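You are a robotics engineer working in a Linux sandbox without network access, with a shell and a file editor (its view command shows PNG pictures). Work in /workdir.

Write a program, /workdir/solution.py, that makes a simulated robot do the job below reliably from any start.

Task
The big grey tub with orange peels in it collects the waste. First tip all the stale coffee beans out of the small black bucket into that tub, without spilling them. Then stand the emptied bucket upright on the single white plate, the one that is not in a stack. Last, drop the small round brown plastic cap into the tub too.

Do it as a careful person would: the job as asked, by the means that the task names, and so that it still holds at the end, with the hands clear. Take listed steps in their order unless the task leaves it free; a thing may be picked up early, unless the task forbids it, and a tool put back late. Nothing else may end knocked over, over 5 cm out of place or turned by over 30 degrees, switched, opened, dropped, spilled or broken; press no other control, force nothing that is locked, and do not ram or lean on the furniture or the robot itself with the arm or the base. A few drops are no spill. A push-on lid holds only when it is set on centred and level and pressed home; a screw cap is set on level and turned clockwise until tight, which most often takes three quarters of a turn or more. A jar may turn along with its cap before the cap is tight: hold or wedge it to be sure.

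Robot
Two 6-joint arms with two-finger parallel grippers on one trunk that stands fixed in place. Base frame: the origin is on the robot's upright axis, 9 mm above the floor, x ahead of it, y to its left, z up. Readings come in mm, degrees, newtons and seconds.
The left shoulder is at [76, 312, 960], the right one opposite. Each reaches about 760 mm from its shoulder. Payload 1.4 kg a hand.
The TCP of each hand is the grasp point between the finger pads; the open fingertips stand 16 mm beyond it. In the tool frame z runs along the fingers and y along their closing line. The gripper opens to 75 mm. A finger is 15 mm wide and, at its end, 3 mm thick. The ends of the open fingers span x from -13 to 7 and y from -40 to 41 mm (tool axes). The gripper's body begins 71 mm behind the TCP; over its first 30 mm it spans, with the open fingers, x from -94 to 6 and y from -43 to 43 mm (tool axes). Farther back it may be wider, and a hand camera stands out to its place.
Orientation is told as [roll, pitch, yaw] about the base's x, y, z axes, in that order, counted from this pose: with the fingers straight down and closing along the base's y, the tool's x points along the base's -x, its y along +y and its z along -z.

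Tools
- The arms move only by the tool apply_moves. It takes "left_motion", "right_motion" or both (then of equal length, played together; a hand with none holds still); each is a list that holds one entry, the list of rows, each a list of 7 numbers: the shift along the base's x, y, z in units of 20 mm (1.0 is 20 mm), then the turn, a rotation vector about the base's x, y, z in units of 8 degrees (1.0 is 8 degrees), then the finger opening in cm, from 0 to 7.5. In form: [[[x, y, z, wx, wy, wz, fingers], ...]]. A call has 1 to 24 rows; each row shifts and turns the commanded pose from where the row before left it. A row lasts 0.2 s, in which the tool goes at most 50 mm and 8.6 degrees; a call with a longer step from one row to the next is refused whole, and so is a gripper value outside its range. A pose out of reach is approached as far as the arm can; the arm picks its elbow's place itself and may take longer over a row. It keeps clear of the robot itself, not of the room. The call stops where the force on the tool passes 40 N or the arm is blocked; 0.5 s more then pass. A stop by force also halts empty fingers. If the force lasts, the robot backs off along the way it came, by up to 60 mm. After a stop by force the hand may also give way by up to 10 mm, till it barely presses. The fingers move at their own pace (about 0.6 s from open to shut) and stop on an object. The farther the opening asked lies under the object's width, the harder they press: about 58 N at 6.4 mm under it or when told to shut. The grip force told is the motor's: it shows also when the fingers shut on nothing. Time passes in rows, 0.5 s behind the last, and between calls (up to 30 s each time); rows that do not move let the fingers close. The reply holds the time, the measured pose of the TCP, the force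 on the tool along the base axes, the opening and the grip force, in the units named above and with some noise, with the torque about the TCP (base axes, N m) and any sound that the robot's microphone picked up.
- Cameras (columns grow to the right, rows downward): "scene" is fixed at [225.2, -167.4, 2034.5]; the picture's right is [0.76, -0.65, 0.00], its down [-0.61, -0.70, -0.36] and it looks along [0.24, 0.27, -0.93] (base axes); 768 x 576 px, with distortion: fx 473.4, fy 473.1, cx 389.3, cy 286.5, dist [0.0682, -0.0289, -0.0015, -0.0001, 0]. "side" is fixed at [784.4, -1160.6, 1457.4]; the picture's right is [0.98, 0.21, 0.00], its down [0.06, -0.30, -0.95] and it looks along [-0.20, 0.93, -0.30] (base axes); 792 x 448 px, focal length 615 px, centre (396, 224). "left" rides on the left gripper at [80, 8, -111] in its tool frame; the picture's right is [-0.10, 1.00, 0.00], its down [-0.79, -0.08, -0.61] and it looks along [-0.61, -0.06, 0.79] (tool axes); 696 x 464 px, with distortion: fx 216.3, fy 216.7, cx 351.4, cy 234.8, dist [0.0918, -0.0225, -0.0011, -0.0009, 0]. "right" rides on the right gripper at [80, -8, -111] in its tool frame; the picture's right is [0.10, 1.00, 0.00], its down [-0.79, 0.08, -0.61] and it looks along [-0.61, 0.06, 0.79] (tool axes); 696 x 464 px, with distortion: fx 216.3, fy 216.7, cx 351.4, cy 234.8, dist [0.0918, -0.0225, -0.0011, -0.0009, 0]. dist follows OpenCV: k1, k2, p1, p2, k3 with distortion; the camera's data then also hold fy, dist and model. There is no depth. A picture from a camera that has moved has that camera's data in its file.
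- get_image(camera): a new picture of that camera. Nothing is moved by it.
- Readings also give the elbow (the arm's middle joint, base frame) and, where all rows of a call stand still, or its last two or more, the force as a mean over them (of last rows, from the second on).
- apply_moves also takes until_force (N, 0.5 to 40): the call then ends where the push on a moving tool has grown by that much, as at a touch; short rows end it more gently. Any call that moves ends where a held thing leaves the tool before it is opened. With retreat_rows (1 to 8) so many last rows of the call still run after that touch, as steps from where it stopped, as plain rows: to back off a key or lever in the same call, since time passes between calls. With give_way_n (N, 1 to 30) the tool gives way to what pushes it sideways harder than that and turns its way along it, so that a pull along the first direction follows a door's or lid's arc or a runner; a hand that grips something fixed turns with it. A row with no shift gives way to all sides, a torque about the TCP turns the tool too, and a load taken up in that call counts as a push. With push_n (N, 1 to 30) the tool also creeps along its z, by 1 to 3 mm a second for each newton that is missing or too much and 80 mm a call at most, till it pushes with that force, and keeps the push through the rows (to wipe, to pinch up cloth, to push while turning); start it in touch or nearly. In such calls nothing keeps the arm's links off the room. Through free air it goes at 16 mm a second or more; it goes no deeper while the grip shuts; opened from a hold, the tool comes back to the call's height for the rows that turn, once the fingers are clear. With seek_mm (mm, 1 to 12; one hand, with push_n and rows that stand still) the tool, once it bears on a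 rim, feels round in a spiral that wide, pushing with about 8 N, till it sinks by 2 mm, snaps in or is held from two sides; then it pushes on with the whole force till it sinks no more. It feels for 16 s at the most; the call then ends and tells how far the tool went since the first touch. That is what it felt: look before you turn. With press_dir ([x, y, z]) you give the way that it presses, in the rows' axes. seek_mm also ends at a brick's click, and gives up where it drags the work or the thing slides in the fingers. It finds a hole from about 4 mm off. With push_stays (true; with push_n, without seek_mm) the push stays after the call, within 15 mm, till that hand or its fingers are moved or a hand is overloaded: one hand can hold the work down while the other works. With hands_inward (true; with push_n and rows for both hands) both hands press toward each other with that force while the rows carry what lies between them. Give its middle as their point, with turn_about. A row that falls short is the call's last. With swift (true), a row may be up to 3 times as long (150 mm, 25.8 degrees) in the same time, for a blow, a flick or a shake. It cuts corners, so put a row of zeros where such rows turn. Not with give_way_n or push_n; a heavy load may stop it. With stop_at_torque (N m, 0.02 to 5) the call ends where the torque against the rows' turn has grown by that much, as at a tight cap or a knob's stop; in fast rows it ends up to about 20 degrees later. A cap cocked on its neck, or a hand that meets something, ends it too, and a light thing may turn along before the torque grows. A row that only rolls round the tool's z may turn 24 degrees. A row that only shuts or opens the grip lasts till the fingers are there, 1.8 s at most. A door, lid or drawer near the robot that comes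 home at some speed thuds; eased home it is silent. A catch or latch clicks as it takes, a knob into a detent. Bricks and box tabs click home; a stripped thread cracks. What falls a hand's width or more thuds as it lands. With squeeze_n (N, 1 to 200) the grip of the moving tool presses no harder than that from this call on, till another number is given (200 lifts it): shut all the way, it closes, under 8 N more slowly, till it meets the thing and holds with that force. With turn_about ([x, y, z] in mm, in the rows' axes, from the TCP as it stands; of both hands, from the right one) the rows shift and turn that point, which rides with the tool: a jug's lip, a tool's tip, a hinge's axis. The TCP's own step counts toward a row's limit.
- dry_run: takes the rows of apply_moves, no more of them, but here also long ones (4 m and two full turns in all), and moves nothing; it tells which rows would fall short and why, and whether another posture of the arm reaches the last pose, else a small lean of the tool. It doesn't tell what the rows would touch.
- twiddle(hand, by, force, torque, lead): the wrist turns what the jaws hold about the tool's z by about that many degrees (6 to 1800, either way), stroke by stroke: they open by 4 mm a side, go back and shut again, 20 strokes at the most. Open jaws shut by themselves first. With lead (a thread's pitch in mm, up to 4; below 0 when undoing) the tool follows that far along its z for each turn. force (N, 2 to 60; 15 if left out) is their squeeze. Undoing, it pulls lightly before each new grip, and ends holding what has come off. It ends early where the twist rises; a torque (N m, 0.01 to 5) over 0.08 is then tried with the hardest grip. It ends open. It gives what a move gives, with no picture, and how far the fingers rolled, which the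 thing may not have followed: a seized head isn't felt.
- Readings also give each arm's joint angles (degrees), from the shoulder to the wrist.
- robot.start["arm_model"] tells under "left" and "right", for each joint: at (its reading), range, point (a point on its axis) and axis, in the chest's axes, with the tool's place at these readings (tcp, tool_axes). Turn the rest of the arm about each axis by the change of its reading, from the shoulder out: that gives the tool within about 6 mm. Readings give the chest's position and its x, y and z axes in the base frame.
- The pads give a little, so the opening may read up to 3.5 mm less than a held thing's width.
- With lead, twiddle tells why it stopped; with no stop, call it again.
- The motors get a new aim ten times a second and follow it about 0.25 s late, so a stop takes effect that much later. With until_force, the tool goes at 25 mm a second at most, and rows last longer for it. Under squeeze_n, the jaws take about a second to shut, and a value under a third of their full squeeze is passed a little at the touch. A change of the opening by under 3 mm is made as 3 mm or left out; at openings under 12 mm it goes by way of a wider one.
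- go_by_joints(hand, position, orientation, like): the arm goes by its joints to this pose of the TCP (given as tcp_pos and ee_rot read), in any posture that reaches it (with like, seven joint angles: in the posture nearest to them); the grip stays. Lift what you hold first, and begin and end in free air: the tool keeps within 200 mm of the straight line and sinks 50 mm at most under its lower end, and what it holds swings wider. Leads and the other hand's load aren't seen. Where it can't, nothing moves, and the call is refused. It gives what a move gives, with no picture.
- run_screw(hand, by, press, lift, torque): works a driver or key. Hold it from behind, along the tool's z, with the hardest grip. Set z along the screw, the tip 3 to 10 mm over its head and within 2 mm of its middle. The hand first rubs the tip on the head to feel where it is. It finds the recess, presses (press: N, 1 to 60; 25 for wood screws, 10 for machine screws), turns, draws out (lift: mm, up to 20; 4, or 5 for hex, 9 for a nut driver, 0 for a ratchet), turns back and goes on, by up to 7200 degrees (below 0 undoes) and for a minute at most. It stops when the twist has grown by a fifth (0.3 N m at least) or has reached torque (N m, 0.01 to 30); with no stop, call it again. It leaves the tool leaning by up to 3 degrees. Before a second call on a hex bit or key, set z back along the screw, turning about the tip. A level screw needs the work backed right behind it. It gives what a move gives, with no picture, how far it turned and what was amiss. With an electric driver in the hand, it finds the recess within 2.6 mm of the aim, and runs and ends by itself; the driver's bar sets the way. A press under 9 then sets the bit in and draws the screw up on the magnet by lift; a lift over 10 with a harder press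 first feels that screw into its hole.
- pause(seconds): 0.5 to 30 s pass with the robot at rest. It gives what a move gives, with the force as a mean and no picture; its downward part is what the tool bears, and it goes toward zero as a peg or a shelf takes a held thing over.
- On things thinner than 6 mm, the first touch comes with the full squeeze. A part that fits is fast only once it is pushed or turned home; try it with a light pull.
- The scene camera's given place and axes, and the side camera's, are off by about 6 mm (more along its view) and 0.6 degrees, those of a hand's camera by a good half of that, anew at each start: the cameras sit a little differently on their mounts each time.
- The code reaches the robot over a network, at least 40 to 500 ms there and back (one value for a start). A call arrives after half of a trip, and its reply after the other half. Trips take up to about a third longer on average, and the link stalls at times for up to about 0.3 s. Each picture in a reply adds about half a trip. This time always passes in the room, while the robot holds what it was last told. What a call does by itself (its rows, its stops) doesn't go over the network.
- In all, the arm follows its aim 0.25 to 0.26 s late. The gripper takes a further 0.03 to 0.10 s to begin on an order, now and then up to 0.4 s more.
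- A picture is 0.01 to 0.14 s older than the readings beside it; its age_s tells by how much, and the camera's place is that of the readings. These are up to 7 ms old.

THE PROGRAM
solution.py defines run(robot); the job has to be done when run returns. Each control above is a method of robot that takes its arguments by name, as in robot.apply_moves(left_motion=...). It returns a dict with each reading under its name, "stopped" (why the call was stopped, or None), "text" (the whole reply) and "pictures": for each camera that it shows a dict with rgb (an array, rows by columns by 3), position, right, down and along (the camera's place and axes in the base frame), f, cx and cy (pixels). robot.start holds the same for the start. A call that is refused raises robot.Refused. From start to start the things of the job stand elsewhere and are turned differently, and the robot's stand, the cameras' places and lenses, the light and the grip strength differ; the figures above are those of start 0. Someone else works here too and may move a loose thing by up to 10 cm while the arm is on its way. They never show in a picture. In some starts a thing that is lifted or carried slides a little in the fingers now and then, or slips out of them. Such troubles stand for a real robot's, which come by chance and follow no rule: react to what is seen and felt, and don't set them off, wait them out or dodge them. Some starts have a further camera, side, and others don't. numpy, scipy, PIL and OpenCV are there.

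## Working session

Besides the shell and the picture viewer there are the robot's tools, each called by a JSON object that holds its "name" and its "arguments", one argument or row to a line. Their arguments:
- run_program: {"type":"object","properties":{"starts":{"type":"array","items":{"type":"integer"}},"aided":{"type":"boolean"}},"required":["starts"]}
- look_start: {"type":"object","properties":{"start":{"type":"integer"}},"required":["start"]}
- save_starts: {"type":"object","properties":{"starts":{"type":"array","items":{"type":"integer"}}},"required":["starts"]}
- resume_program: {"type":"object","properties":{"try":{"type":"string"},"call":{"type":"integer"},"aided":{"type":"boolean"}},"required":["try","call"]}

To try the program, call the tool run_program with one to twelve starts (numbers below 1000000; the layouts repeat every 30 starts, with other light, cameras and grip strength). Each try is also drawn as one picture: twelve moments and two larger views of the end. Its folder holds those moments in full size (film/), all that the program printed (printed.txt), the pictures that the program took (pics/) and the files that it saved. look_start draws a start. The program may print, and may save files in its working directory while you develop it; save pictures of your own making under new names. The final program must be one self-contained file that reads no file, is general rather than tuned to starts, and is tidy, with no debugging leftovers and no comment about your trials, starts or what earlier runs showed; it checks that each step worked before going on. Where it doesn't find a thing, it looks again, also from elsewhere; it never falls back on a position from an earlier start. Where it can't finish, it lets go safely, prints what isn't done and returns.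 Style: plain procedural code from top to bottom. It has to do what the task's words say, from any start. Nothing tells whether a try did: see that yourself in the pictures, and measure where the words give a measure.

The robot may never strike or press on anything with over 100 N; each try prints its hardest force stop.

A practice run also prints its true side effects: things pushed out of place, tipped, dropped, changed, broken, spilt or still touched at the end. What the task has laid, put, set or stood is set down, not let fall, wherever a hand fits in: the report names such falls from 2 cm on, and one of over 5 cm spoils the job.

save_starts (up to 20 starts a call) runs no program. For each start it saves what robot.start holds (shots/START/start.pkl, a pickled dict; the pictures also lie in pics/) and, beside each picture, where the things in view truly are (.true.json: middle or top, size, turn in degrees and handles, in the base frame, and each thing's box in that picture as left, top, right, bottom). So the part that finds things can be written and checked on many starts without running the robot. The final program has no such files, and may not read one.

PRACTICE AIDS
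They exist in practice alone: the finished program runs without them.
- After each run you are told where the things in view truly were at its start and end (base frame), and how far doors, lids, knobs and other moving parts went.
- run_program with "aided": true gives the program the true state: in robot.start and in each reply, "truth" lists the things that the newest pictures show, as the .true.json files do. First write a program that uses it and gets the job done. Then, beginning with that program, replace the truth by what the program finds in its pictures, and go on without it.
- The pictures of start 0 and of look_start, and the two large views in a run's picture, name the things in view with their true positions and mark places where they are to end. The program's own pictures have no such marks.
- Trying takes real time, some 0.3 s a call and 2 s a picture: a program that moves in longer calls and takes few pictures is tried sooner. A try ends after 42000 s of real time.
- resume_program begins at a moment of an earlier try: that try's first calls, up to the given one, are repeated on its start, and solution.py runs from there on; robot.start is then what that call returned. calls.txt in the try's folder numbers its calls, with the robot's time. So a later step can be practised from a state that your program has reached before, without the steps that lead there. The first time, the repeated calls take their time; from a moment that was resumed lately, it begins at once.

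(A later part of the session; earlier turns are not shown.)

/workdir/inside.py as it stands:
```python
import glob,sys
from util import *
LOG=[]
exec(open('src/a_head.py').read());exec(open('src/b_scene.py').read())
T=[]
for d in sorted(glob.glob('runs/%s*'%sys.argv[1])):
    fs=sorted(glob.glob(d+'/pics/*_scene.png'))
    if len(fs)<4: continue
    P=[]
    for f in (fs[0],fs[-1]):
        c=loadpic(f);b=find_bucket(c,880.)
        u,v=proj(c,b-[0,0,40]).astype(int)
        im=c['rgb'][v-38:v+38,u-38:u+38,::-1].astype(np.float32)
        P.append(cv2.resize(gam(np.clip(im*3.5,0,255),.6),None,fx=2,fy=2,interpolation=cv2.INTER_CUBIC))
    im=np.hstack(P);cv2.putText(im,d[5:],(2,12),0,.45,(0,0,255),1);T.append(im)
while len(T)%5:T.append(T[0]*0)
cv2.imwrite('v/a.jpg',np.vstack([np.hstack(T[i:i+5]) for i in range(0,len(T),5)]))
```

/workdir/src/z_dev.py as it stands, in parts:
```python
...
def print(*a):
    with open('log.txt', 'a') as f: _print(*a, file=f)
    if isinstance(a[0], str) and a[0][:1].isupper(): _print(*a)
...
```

{"name": "run_program", "arguments": {
  "starts": [60300,120301,180304,240306,300307,420309,510310,600314,690315,780320,870321,960327]
}}

```text
start 60300: the program ran to its end; ended at 206 s after 115 calls; force stops 0; side effects: none; picture: runs/058_start60300/film.png
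truly, at the start (base frame, mm): table bin middle [611.0, 59.0, 944.0], turned 104.0 degrees; bussing tub middle [620.0, 341.0, 965.0], turned 179.0 degrees; breakfast plate middle [512.0, -237.0, 897.0], turned 86.0 degrees; lid middle [436.0, 53.0, 894.0], turned 89.0 degrees; squeezed orange peel middle [525.0, 352.0, 904.0], turned -101.0 degrees; clean bench fourth drawer middle [541.0, -572.0, 753.0], slid to 0.0 (shut 0.0, open 350.0); clean bench third drawer middle [548.0, -22.0, 753.0], slid to 0.0 (shut 0.0, open 350.0); water-spotted glass middle [694.0, -288.0, 929.0], turned 89.0 degrees; juice glass middle [696.0, -198.0, 929.0], turned 89.0 degrees; clean bench second drawer middle [555.0, 528.0, 753.0], slid to 0.0 (shut 0.0, open 350.0); squeezed orange peel middle [619.0, 321.0, 904.0], turned -141.0 degrees; glass polisher switch middle [666.0, -534.0, 944.0], turned to -11.0 degrees (shut -11.0, open 11.0)
truly, at the end (base frame, mm): table bin middle [514.0, -238.0, 953.0], turned 59.0 degrees; bussing tub middle [620.0, 341.0, 965.0], turned 179.0 degrees; breakfast plate middle [512.0, -237.0, 897.0], turned 86.0 degrees; lid middle [644.0, 356.0, 914.0], turned 136.0 degrees; squeezed orange peel middle [525.0, 352.0, 904.0], turned -101.0 degrees
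truly, parts that move: clean bench fourth drawer slides from 0 (shut) to 350 (open) mm: 0 at the start, 0 to 0 on the way, 0 at the end; clean bench third drawer slides from 0 (shut) to 350 (open) mm: 0 at the start, 0 to 0 on the way, 0 at the end; clean bench second drawer slides from 0 (shut) to 350 (open) mm: 0 at the start, 0 to 0 on the way, 0 at the end; glass polisher switch turns from -11 (shut) to 11 (open) degrees: -11 at the start, -11 to -11 on the way, -11 at the end; polisher brush turns from 0 (shut) to 360 (open) degrees: 0 at the start, 0 to 0 on the way, 0 at the end
Done.

start 120301: the program ran to its end; ended at 195 s after 113 calls; force stops 0; side effects: none; picture: runs/058_start120301/film.png
truly, at the start (base frame, mm): table bin middle [640.0, 78.0, 939.0], turned 93.0 degrees; bussing tub middle [572.0, 358.0, 960.0], turned -174.0 degrees; breakfast plate middle [552.0, -134.0, 892.0], turned -74.0 degrees; lid middle [491.0, 71.0, 889.0], turned 93.0 degrees; squeezed orange peel middle [476.0, 358.0, 899.0], turned -94.0 degrees; clean bench fourth drawer middle [631.0, -548.0, 747.0], slid to 0.0 (shut 0.0, open 350.0); water-spotted glass middle [768.0, -256.0, 924.0], turned 93.0 degrees; squeezed orange peel middle [574.0, 338.0, 899.0], turned -134.0 degrees; clean bench third drawer middle [607.0, 1.0, 747.0], slid to 0.0 (shut 0.0, open 350.0); juice glass middle [764.0, -166.0, 924.0], turned 93.0 degrees; glass polisher switch middle [755.0, -503.0, 939.0], turned to -11.0 degrees (shut -11.0, open 11.0)
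truly, at the end (base frame, mm): table bin middle [545.0, -140.0, 948.0], turned 77.0 degrees; bussing tub middle [572.0, 358.0, 960.0], turned -174.0 degrees; breakfast plate middle [552.0, -134.0, 892.0], turned -74.0 degrees; lid middle [603.0, 363.0, 909.0], turned 111.0 degrees; squeezed orange peel middle [476.0, 358.0, 899.0], turned -94.0 degrees
truly, parts that move: clean bench fourth drawer slides from 0 (shut) to 350 (open) mm: 0 at the start, 0 to 0 on the way, 0 at the end; clean bench third drawer slides from 0 (shut) to 350 (open) mm: 0 at the start, 0 to 0 on the way, 0 at the end; glass polisher switch turns from -11 (shut) to 11 (open) degrees: -11 at the start, -11 to -11 on the way, -11 at the end; clean bench second drawer slides from 0 (shut) to 350 (open) mm: 0 at the start, 0 to 0 on the way, 0 at the end
Done.

start 180304: the program ran to its end; ended at 203 s after 113 calls; force stops 0; side effects: none; picture: runs/058_start180304/film.png
truly, at the start (base frame, mm): table bin middle [551.0, -53.0, 932.0], turned 87.0 degrees; bussing tub middle [641.0, 238.0, 953.0], turned 173.0 degrees; breakfast plate middle [420.0, -295.0, 885.0], turned 150.0 degrees; lid middle [427.0, -28.0, 882.0], turned 83.0 degrees; squeezed orange peel middle [548.0, 259.0, 892.0], turned -107.0 degrees; squeezed orange peel middle [639.0, 218.0, 892.0], turned -147.0 degrees; glass polisher switch middle [589.0, -666.0, 932.0], turned to -11.0 degrees (shut -11.0, open 11.0); clean bench second drawer middle [593.0, 401.0, 740.0], slid to 0.0 (shut 0.0, open 350.0); water-spotted glass middle [644.0, -425.0, 917.0], turned 83.0 degrees; clean bench fourth drawer middle [460.0, -691.0, 740.0], slid to 0.0 (shut 0.0, open 350.0)
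truly, at the end (base frame, mm): table bin middle [420.0, -290.0, 941.0], turned 56.0 degrees; bussing tub middle [641.0, 238.0, 953.0], turned 173.0 degrees; breakfast plate middle [420.0, -295.0, 885.0], turned 150.0 degrees; lid middle [672.0, 248.0, 904.0], turned 126.0 degrees; glass polisher switch middle [589.0, -666.0, 932.0], turned to -11.0 degrees (shut -11.0, open 11.0)
truly, parts that move: glass polisher switch turns from -11 (shut) to 11 (open) degrees: -11 at the start, -11 to -11 on the way, -11 at the end; clean bench second drawer slides from 0 (shut) to 350 (open) mm: 0 at the start, 0 to 0 on the way, 0 at the end; clean bench fourth drawer slides from 0 (shut) to 350 (open) mm: 0 at the start, 0 to 0 on the way, 0 at the end; clean bench third drawer slides from 0 (shut) to 350 (open) mm: 0 at the start, 0 to 0 on the way, 0 at the end
Done.

start 240306: the program ran to its end; ended at 205 s after 111 calls; force stops 0; side effects: none; picture: runs/058_start240306/film.png
truly, at the start (base frame, mm): table bin middle [626.0, 18.0, 941.0], turned 23.0 degrees; bussing tub middle [638.0, 321.0, 962.0], turned -179.0 degrees; breakfast plate middle [515.0, -233.0, 893.0], turned 132.0 degrees; lid middle [464.0, 27.0, 891.0], turned 91.0 degrees; squeezed orange peel middle [543.0, 329.0, 900.0], turned -99.0 degrees; clean bench third drawer middle [578.0, -46.0, 749.0], slid to 0.0 (shut 0.0, open 350.0); water-spotted glass middle [733.0, -307.0, 926.0], turned 91.0 degrees; clean bench fourth drawer middle [588.0, -596.0, 749.0], slid to 0.0 (shut 0.0, open 350.0); juice glass middle [731.0, -217.0, 926.0], turned 91.0 degrees; clean bench second drawer middle [568.0, 504.0, 749.0], slid to 0.0 (shut 0.0, open 350.0)
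truly, at the end (base frame, mm): table bin middle [511.0, -232.0, 949.0], turned -26.0 degrees; bussing tub middle [638.0, 321.0, 962.0], turned -179.0 degrees; breakfast plate middle [515.0, -233.0, 893.0], turned 132.0 degrees; lid middle [668.0, 327.0, 917.0], turned 127.0 degrees; squeezed orange peel middle [543.0, 329.0, 900.0], turned -99.0 degrees
truly, parts that move: clean bench third drawer slides from 0 (shut) to 350 (open) mm: 0 at the start, 0 to 0 on the way, 0 at the end; clean bench fourth drawer slides from 0 (shut) to 350 (open) mm: 0 at the start, 0 to 0 on the way, 0 at the end; clean bench second drawer slides from 0 (shut) to 350 (open) mm: 0 at the start, 0 to 0 on the way, 0 at the end; glass polisher switch turns from -11 (shut) to 11 (open) degrees: -11 at the start, -11 to -11 on the way, -11 at the end
Done.

start 300307: the program ran to its end; ended at 205 s after 111 calls; force stops 0; side effects: none; picture: runs/058_start300307/film.png
truly, at the start (base frame, mm): table bin middle [608.0, -31.0, 947.0], turned -177.0 degrees; bussing tub middle [563.0, 247.0, 968.0], turned -178.0 degrees; breakfast plate middle [475.0, -289.0, 899.0], turned -64.0 degrees; lid middle [421.0, -39.0, 897.0], turned 93.0 degrees; squeezed orange peel middle [467.0, 254.0, 906.0], turned -98.0 degrees; clean bench fourth drawer middle [556.0, -529.0, 755.0], slid to 0.0 (shut 0.0, open 350.0); water-spotted glass middle [693.0, -236.0, 932.0], turned 93.0 degrees; clean bench second drawer middle [507.0, 570.0, 755.0], slid to 0.0 (shut 0.0, open 350.0); clean bench third drawer middle [532.0, 21.0, 755.0], slid to 0.0 (shut 0.0, open 350.0); juice glass middle [689.0, -147.0, 932.0], turned 93.0 degrees; glass polisher switch middle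 [679.0, -483.0, 947.0], turned to -11.0 degrees (shut -11.0, open 11.0); squeezed orange peel middle [563.0, 227.0, 906.0], turned -138.0 degrees
truly, at the end (base frame, mm): table bin middle [480.0, -279.0, 955.0], turned 147.0 degrees; bussing tub middle [563.0, 247.0, 968.0], turned -178.0 degrees; breakfast plate middle [475.0, -289.0, 899.0], turned -64.0 degrees; lid middle [576.0, 265.0, 919.0], turned 125.0 degrees; squeezed orange peel middle [467.0, 254.0, 906.0], turned -98.0 degrees
truly, parts that move: clean bench fourth drawer slides from 0 (shut) to 350 (open) mm: 0 at the start, 0 to 0 on the way, 0 at the end; clean bench second drawer slides from 0 (shut) to 350 (open) mm: 0 at the start, 0 to 0 on the way, 0 at the end; clean bench third drawer slides from 0 (shut) to 350 (open) mm: 0 at the start, 0 to 0 on the way, 0 at the end; glass polisher switch turns from -11 (shut) to 11 (open) degrees: -11 at the start, -11 to -11 on the way, -11 at the end; polisher brush turns from 0 (shut) to 360 (open) degrees: 0 at the start, 0 to 0 on the way, 0 at the end
Done.

start 420309: the program ran to its end; ended at 203 s after 113 calls; force stops 0; side effects: none; picture: runs/058_start420309/film.png
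truly, at the start (base frame, mm): table bin middle [555.0, -61.0, 947.0], turned -97.0 degrees; bussing tub middle [663.0, 236.0, 968.0], turned 166.0 degrees; breakfast plate middle [487.0, -302.0, 900.0], turned 93.0 degrees; lid middle [447.0, -55.0, 897.0], turned 83.0 degrees; squeezed orange peel middle [573.0, 269.0, 906.0], turned -114.0 degrees; clean bench third drawer middle [553.0, -116.0, 755.0], slid to 0.0 (shut 0.0, open 350.0); clean bench second drawer middle [618.0, 430.0, 755.0], slid to 0.0 (shut 0.0, open 350.0); juice glass middle [682.0, -306.0, 932.0], turned 83.0 degrees; water-spotted glass middle [671.0, -396.0, 932.0], turned 83.0 degrees; squeezed orange peel middle [658.0, 216.0, 906.0], turned -154.0 degrees; clean bench fourth drawer middle [488.0, -662.0, 755.0], slid to 0.0 (shut 0.0, open 350.0)
truly, at the end (base frame, mm): table bin middle [484.0, -295.0, 955.0], turned -127.0 degrees; bussing tub middle [663.0, 236.0, 968.0], turned 166.0 degrees; breakfast plate middle [487.0, -302.0, 900.0], turned 93.0 degrees; lid middle [689.0, 239.0, 920.0], turned 125.0 degrees; glass polisher switch middle [617.0, -637.0, 947.0], turned to -11.0 degrees (shut -11.0, open 11.0)
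truly, parts that move: clean bench third drawer slides from 0 (shut) to 350 (open) mm: 0 at the start, 0 to 0 on the way, 0 at the end; clean bench second drawer slides from 0 (shut) to 350 (open) mm: 0 at the start, 0 to 0 on the way, 0 at the end; clean bench fourth drawer slides from 0 (shut) to 350 (open) mm: 0 at the start, 0 to 0 on the way, 0 at the end; glass polisher switch turns from -11 (shut) to 11 (open) degrees: -11 at the start, -11 to -11 on the way, -11 at the end; polisher brush turns from 0 (shut) to 360 (open) degrees: 0 at the start, 0 to 0 on the way, 0 at the end
Done.

start 510310: the program ran to its end; ended at 194 s after 111 calls; force stops 0; side effects: none; picture: runs/058_start510310/film.png
truly, at the start (base frame, mm): table bin middle [589.0, -2.0, 943.0], turned 91.0 degrees; bussing tub middle [524.0, 274.0, 964.0], turned -177.0 degrees; breakfast plate middle [458.0, -309.0, 895.0], turned 19.0 degrees; lid middle [439.0, -6.0, 893.0], turned 91.0 degrees; squeezed orange peel middle [429.0, 280.0, 902.0], turned -97.0 degrees; clean bench third drawer middle [553.0, -59.0, 751.0], slid to 0.0 (shut 0.0, open 350.0); squeezed orange peel middle [525.0, 254.0, 902.0], turned -137.0 degrees; water-spotted glass middle [709.0, -319.0, 928.0], turned 91.0 degrees; juice glass middle [707.0, -229.0, 928.0], turned 91.0 degrees; clean bench second drawer middle [540.0, 491.0, 751.0], slid to 0.0 (shut 0.0, open 350.0); clean bench fourth drawer middle [566.0, -609.0, 751.0], slid to 0.0 (shut 0.0, open 350.0); squeezed orange peel middle [619.0, 289.0, 902.0], turned -177.0 degrees
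truly, at the end (base frame, mm): table bin middle [454.0, -302.0, 951.0], turned 53.0 degrees; bussing tub middle [524.0, 274.0, 964.0], turned -177.0 degrees; breakfast plate middle [458.0, -309.0, 895.0], turned 19.0 degrees; lid middle [514.0, 284.0, 917.0], turned 100.0 degrees; squeezed orange peel middle [429.0, 280.0, 902.0], turned -97.0 degrees
truly, parts that move: clean bench third drawer slides from 0 (shut) to 350 (open) mm: 0 at the start, 0 to 0 on the way, 0 at the end; clean bench second drawer slides from 0 (shut) to 350 (open) mm: 0 at the start, 0 to 0 on the way, 0 at the end; clean bench fourth drawer slides from 0 (shut) to 350 (open) mm: 0 at the start, 0 to 0 on the way, 0 at the end; glass polisher switch turns from -11 (shut) to 11 (open) degrees: -11 at the start, -11 to -11 on the way, -11 at the end; polisher brush turns from 0 (shut) to 360 (open) degrees: 0 at the start, 0 to 0 on the way, 0 at the end
Done.

start 600314: the program ran to its end; ended at 220 s after 118 calls; force stops 0; side effects: none; picture: runs/058_start600314/film.png
truly, at the start (base frame, mm): table bin middle [528.0, -44.0, 930.0], turned 90.0 degrees; bussing tub middle [555.0, 283.0, 951.0], turned -86.0 degrees; breakfast plate middle [472.0, -255.0, 883.0], turned -105.0 degrees; lid middle [378.0, -43.0, 880.0], turned 90.0 degrees; squeezed orange peel middle [538.0, 377.0, 889.0], turned -86.0 degrees; water-spotted glass middle [671.0, -304.0, 915.0], turned 90.0 degrees; clean bench third drawer middle [523.0, -39.0, 738.0], slid to 0.0 (shut 0.0, open 350.0); juice glass middle [671.0, -214.0, 915.0], turned 90.0 degrees; clean bench fourth drawer middle [518.0, -589.0, 738.0], slid to 0.0 (shut 0.0, open 350.0); squeezed orange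 peel middle [575.0, 284.0, 889.0], turned -46.0 degrees; clean bench second drawer middle [528.0, 511.0, 738.0], slid to 0.0 (shut 0.0, open 350.0); glass polisher switch middle [644.0, -550.0, 930.0], turned to -11.0 degrees (shut -11.0, open 11.0); squeezed orange peel middle [551.0, 187.0, 889.0], turned -6.0 degrees
truly, at the end (base frame, mm): table bin middle [474.0, -252.0, 938.0], turned 69.0 degrees; bussing tub middle [555.0, 283.0, 951.0], turned -86.0 degrees; breakfast plate middle [472.0, -255.0, 883.0], turned -105.0 degrees; lid middle [645.0, 266.0, 888.0], turned 154.0 degrees; squeezed orange peel middle [538.0, 377.0, 889.0], turned -86.0 degrees
truly, parts that move: clean bench third drawer slides from 0 (shut) to 350 (open) mm: 0 at the start, 0 to 0 on the way, 0 at the end; clean bench fourth drawer slides from 0 (shut) to 350 (open) mm: 0 at the start, 0 to 0 on the way, 0 at the end; clean bench second drawer slides from 0 (shut) to 350 (open) mm: 0 at the start, 0 to 0 on the way, 0 at the end; glass polisher switch turns from -11 (shut) to 11 (open) degrees: -11 at the start, -11 to -11 on the way, -11 at the end; polisher brush turns from 0 (shut) to 360 (open) degrees: 0 at the start, 0 to 0 on the way, 0 at the end
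Done.

start 690315: the program ran to its end; ended at 204 s after 114 calls; force stops 0; side effects: none; picture: runs/058_start690315/film.png
truly, at the start (base frame, mm): table bin middle [619.0, -35.0, 930.0], turned -179.0 degrees; bussing tub middle [659.0, 306.0, 951.0], turned 178.0 degrees; breakfast plate middle [543.0, -300.0, 883.0], turned -60.0 degrees; lid middle [469.0, 22.0, 880.0], turned 88.0 degrees; squeezed orange peel middle [564.0, 319.0, 890.0], turned -102.0 degrees; clean bench third drawer middle [579.0, -51.0, 738.0], slid to 0.0 (shut 0.0, open 350.0); water-spotted glass middle [720.0, -320.0, 915.0], turned 88.0 degrees; clean bench fourth drawer middle [560.0, -600.0, 738.0], slid to 0.0 (shut 0.0, open 350.0); juice glass middle [723.0, -230.0, 915.0], turned 88.0 degrees
truly, at the end (base frame, mm): table bin middle [546.0, -298.0, 939.0], turned 151.0 degrees; bussing tub middle [659.0, 306.0, 951.0], turned 178.0 degrees; breakfast plate middle [543.0, -300.0, 883.0], turned -60.0 degrees; lid middle [696.0, 303.0, 902.0], turned 138.0 degrees
truly, parts that move: clean bench third drawer slides from 0 (shut) to 350 (open) mm: 0 at the start, 0 to 0 on the way, 0 at the end; clean bench fourth drawer slides from 0 (shut) to 350 (open) mm: 0 at the start, 0 to 0 on the way, 0 at the end; glass polisher switch turns from -11 (shut) to 11 (open) degrees: -11 at the start, -11 to -11 on the way, -11 at the end; polisher brush turns from 0 (shut) to 360 (open) degrees: 0 at the start, 0 to 0 on the way, 0 at the end; clean bench second drawer slides from 0 (shut) to 350 (open) mm: 0 at the start, 0 to 0 on the way, 0 at the end
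Done.

start 780320: the program ran to its end; ended at 242 s after 146 calls; force stops 0; side effects: none; picture: runs/058_start780320/film.png
truly, at the start (base frame, mm): table bin middle [634.0, -47.0, 945.0], turned 78.0 degrees; bussing tub middle [661.0, 227.0, 966.0], turned 174.0 degrees; breakfast plate middle [511.0, -294.0, 897.0], turned -68.0 degrees; lid middle [450.0, -42.0, 895.0], turned 84.0 degrees; squeezed orange peel middle [567.0, 247.0, 904.0], turned -106.0 degrees; clean bench third drawer middle [557.0, -104.0, 753.0], slid to 0.0 (shut 0.0, open 350.0); clean bench second drawer middle [617.0, 443.0, 753.0], slid to 0.0 (shut 0.0, open 350.0); water-spotted glass middle [677.0, -382.0, 930.0], turned 84.0 degrees; juice glass middle [687.0, -293.0, 930.0], turned 84.0 degrees; squeezed orange peel middle [658.0, 207.0, 904.0], turned -146.0 degrees; clean bench fourth drawer middle [497.0, -650.0, 753.0], slid to 0.0 (shut 0.0, open 350.0)
truly, at the end (base frame, mm): table bin middle [512.0, -285.0, 953.0], turned 59.0 degrees; bussing tub middle [661.0, 227.0, 966.0], turned 174.0 degrees; breakfast plate middle [511.0, -294.0, 897.0], turned -68.0 degrees; lid middle [696.0, 244.0, 916.0], turned 88.0 degrees
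truly, parts that move: clean bench third drawer slides from 0 (shut) to 350 (open) mm: 0 at the start, 0 to 0 on the way, 0 at the end; clean bench second drawer slides from 0 (shut) to 350 (open) mm: 0 at the start, 0 to 0 on the way, 0 at the end; clean bench fourth drawer slides from 0 (shut) to 350 (open) mm: 0 at the start, 0 to 0 on the way, 0 at the end; glass polisher switch turns from -11 (shut) to 11 (open) degrees: -11 at the start, -11 to -11 on the way, -11 at the end; polisher brush turns from 0 (shut) to 360 (open) degrees: 0 at the start, 0 to 0 on the way, 0 at the end
Done.

start 870321: the program ran to its end; ended at 225 s after 113 calls; force stops 0; side effects: none; picture: runs/058_start870321/film.png
truly, at the start (base frame, mm): table bin middle [611.0, 71.0, 942.0], turned -90.0 degrees; bussing tub middle [611.0, 339.0, 963.0], turned 178.0 degrees; breakfast plate middle [479.0, -221.0, 894.0], turned -124.0 degrees; lid middle [423.0, 55.0, 892.0], turned 88.0 degrees; squeezed orange peel middle [517.0, 352.0, 901.0], turned -102.0 degrees; clean bench third drawer middle [533.0, -50.0, 750.0], slid to 0.0 (shut 0.0, open 350.0); water-spotted glass middle [676.0, -318.0, 927.0], turned 88.0 degrees; juice glass middle [679.0, -228.0, 927.0], turned 88.0 degrees; clean bench fourth drawer middle [518.0, -599.0, 750.0], slid to 0.0 (shut 0.0, open 350.0); clean bench second drawer middle [549.0, 500.0, 750.0], slid to 0.0 (shut 0.0, open 350.0); glass polisher switch middle [644.0, -563.0, 942.0], turned to -11.0 degrees (shut -11.0, open 11.0); squeezed orange peel middle [611.0, 319.0, 901.0], turned -142.0 degrees
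truly, at the end (base frame, mm): table bin middle [476.0, -217.0, 950.0], turned -116.0 degrees; bussing tub middle [611.0, 339.0, 963.0], turned 178.0 degrees; breakfast plate middle [479.0, -221.0, 894.0], turned -124.0 degrees; lid middle [658.0, 342.0, 909.0], turned 142.0 degrees; squeezed orange peel middle [517.0, 352.0, 901.0], turned -102.0 degrees
truly, parts that move: clean bench third drawer slides from 0 (shut) to 350 (open) mm: 0 at the start, 0 to 0 on the way, 0 at the end; clean bench fourth drawer slides from 0 (shut) to 350 (open) mm: 0 at the start, 0 to 0 on the way, 0 at the end; clean bench second drawer slides from 0 (shut) to 350 (open) mm: 0 at the start, 0 to 0 on the way, 0 at the end; glass polisher switch turns from -11 (shut) to 11 (open) degrees: -11 at the start, -11 to -11 on the way, -11 at the end; polisher brush turns from 0 (shut) to 360 (open) degrees: 0 at the start, 0 to 0 on the way, 0 at the end
Done.

start 960327: the program ran to its end; ended at 211 s after 113 calls; force stops 0; side effects: none; picture: runs/058_start960327/film.png
truly, at the start (base frame, mm): table bin middle [529.0, -106.0, 931.0], turned -97.0 degrees; bussing tub middle [582.0, 256.0, 952.0], turned 0.0 degrees; breakfast plate middle [465.0, -394.0, 884.0], turned 18.0 degrees; lid middle [411.0, -101.0, 881.0], turned 85.0 degrees; clean bench third drawer middle [529.0, -59.0, 740.0], slid to 0.0 (shut 0.0, open 350.0); squeezed orange peel middle [487.0, 245.0, 891.0], turned 0.0 degrees; juice glass middle [661.0, -246.0, 917.0], turned 85.0 degrees; water-spotted glass middle [653.0, -336.0, 917.0], turned 85.0 degrees; squeezed orange peel middle [582.0, 276.0, 891.0], turned 40.0 degrees; clean bench fourth drawer middle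 [476.0, -606.0, 740.0], slid to 0.0 (shut 0.0, open 350.0)
truly, at the end (base frame, mm): table bin middle [469.0, -391.0, 940.0], turned -127.0 degrees; bussing tub middle [582.0, 256.0, 952.0], turned 0.0 degrees; breakfast plate middle [465.0, -394.0, 884.0], turned 18.0 degrees; lid middle [582.0, 203.0, 906.0], turned 173.0 degrees; squeezed orange peel middle [487.0, 245.0, 891.0], turned 0.0 degrees; glass polisher switch middle [604.0, -578.0, 931.0], turned to -11.0 degrees (shut -11.0, open 11.0)
truly, parts that move: clean bench third drawer slides from 0 (shut) to 350 (open) mm: 0 at the start, 0 to 0 on the way, 0 at the end; clean bench fourth drawer slides from 0 (shut) to 350 (open) mm: 0 at the start, 0 to 0 on the way, 0 at the end; glass polisher switch turns from -11 (shut) to 11 (open) degrees: -11 at the start, -11 to -11 on the way, -11 at the end; polisher brush turns from 0 (shut) to 360 (open) degrees: 0 at the start, 0 to 0 on the way, 0 at the end; clean bench second drawer slides from 0 (shut) to 350 (open) mm: 0 at the start, 0 to 0 on the way, 0 at the end
Done.
```

```bash
cd /workdir && rm -f v/a.jpg v/b.jpg v/c.jpg && sed -i 's/        u,v=proj(c,b-\[0,0,40\])/        b=np.array([500.,0,998]) if b is None else b;u,v=proj(c,b-[0,0,40])/' inside.py && python3 inside.py '05[78]' && cp v/a.jpg v/b.jpg; python3 stray3.py 057 058 >/dev/null && cp v/a.jpg v/c.jpg; cmp solution.py solution_v32.py && echo same
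```

```text
same
```

View /workdir/v/b.jpg

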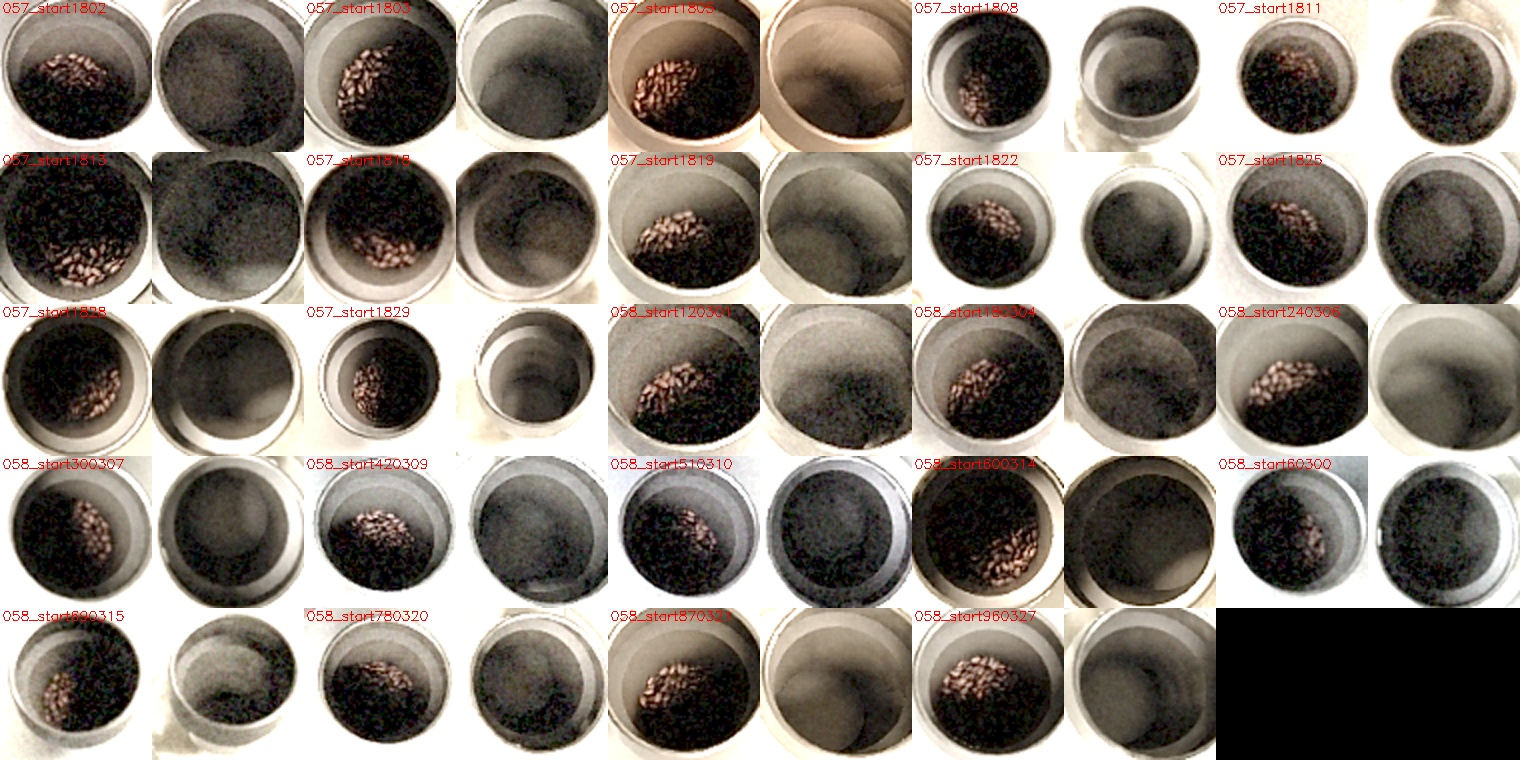

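View /workdir/v/c.jpg

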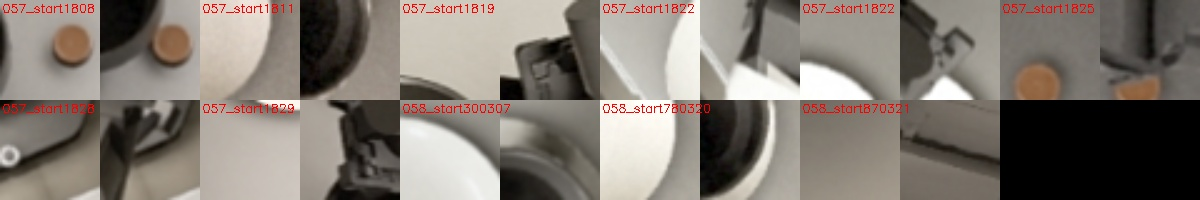

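```bash
cd /workdir && cmp solution.py solution_v32.py && python3 -c "import ast;t=ast.parse(open('solution.py').read());print('ok, run defined:', any(getattr(n,'name','')=='run' for n in t.body))" && wc -l solution.py
```

```text
ok, run defined: True
1218 solution.py
```

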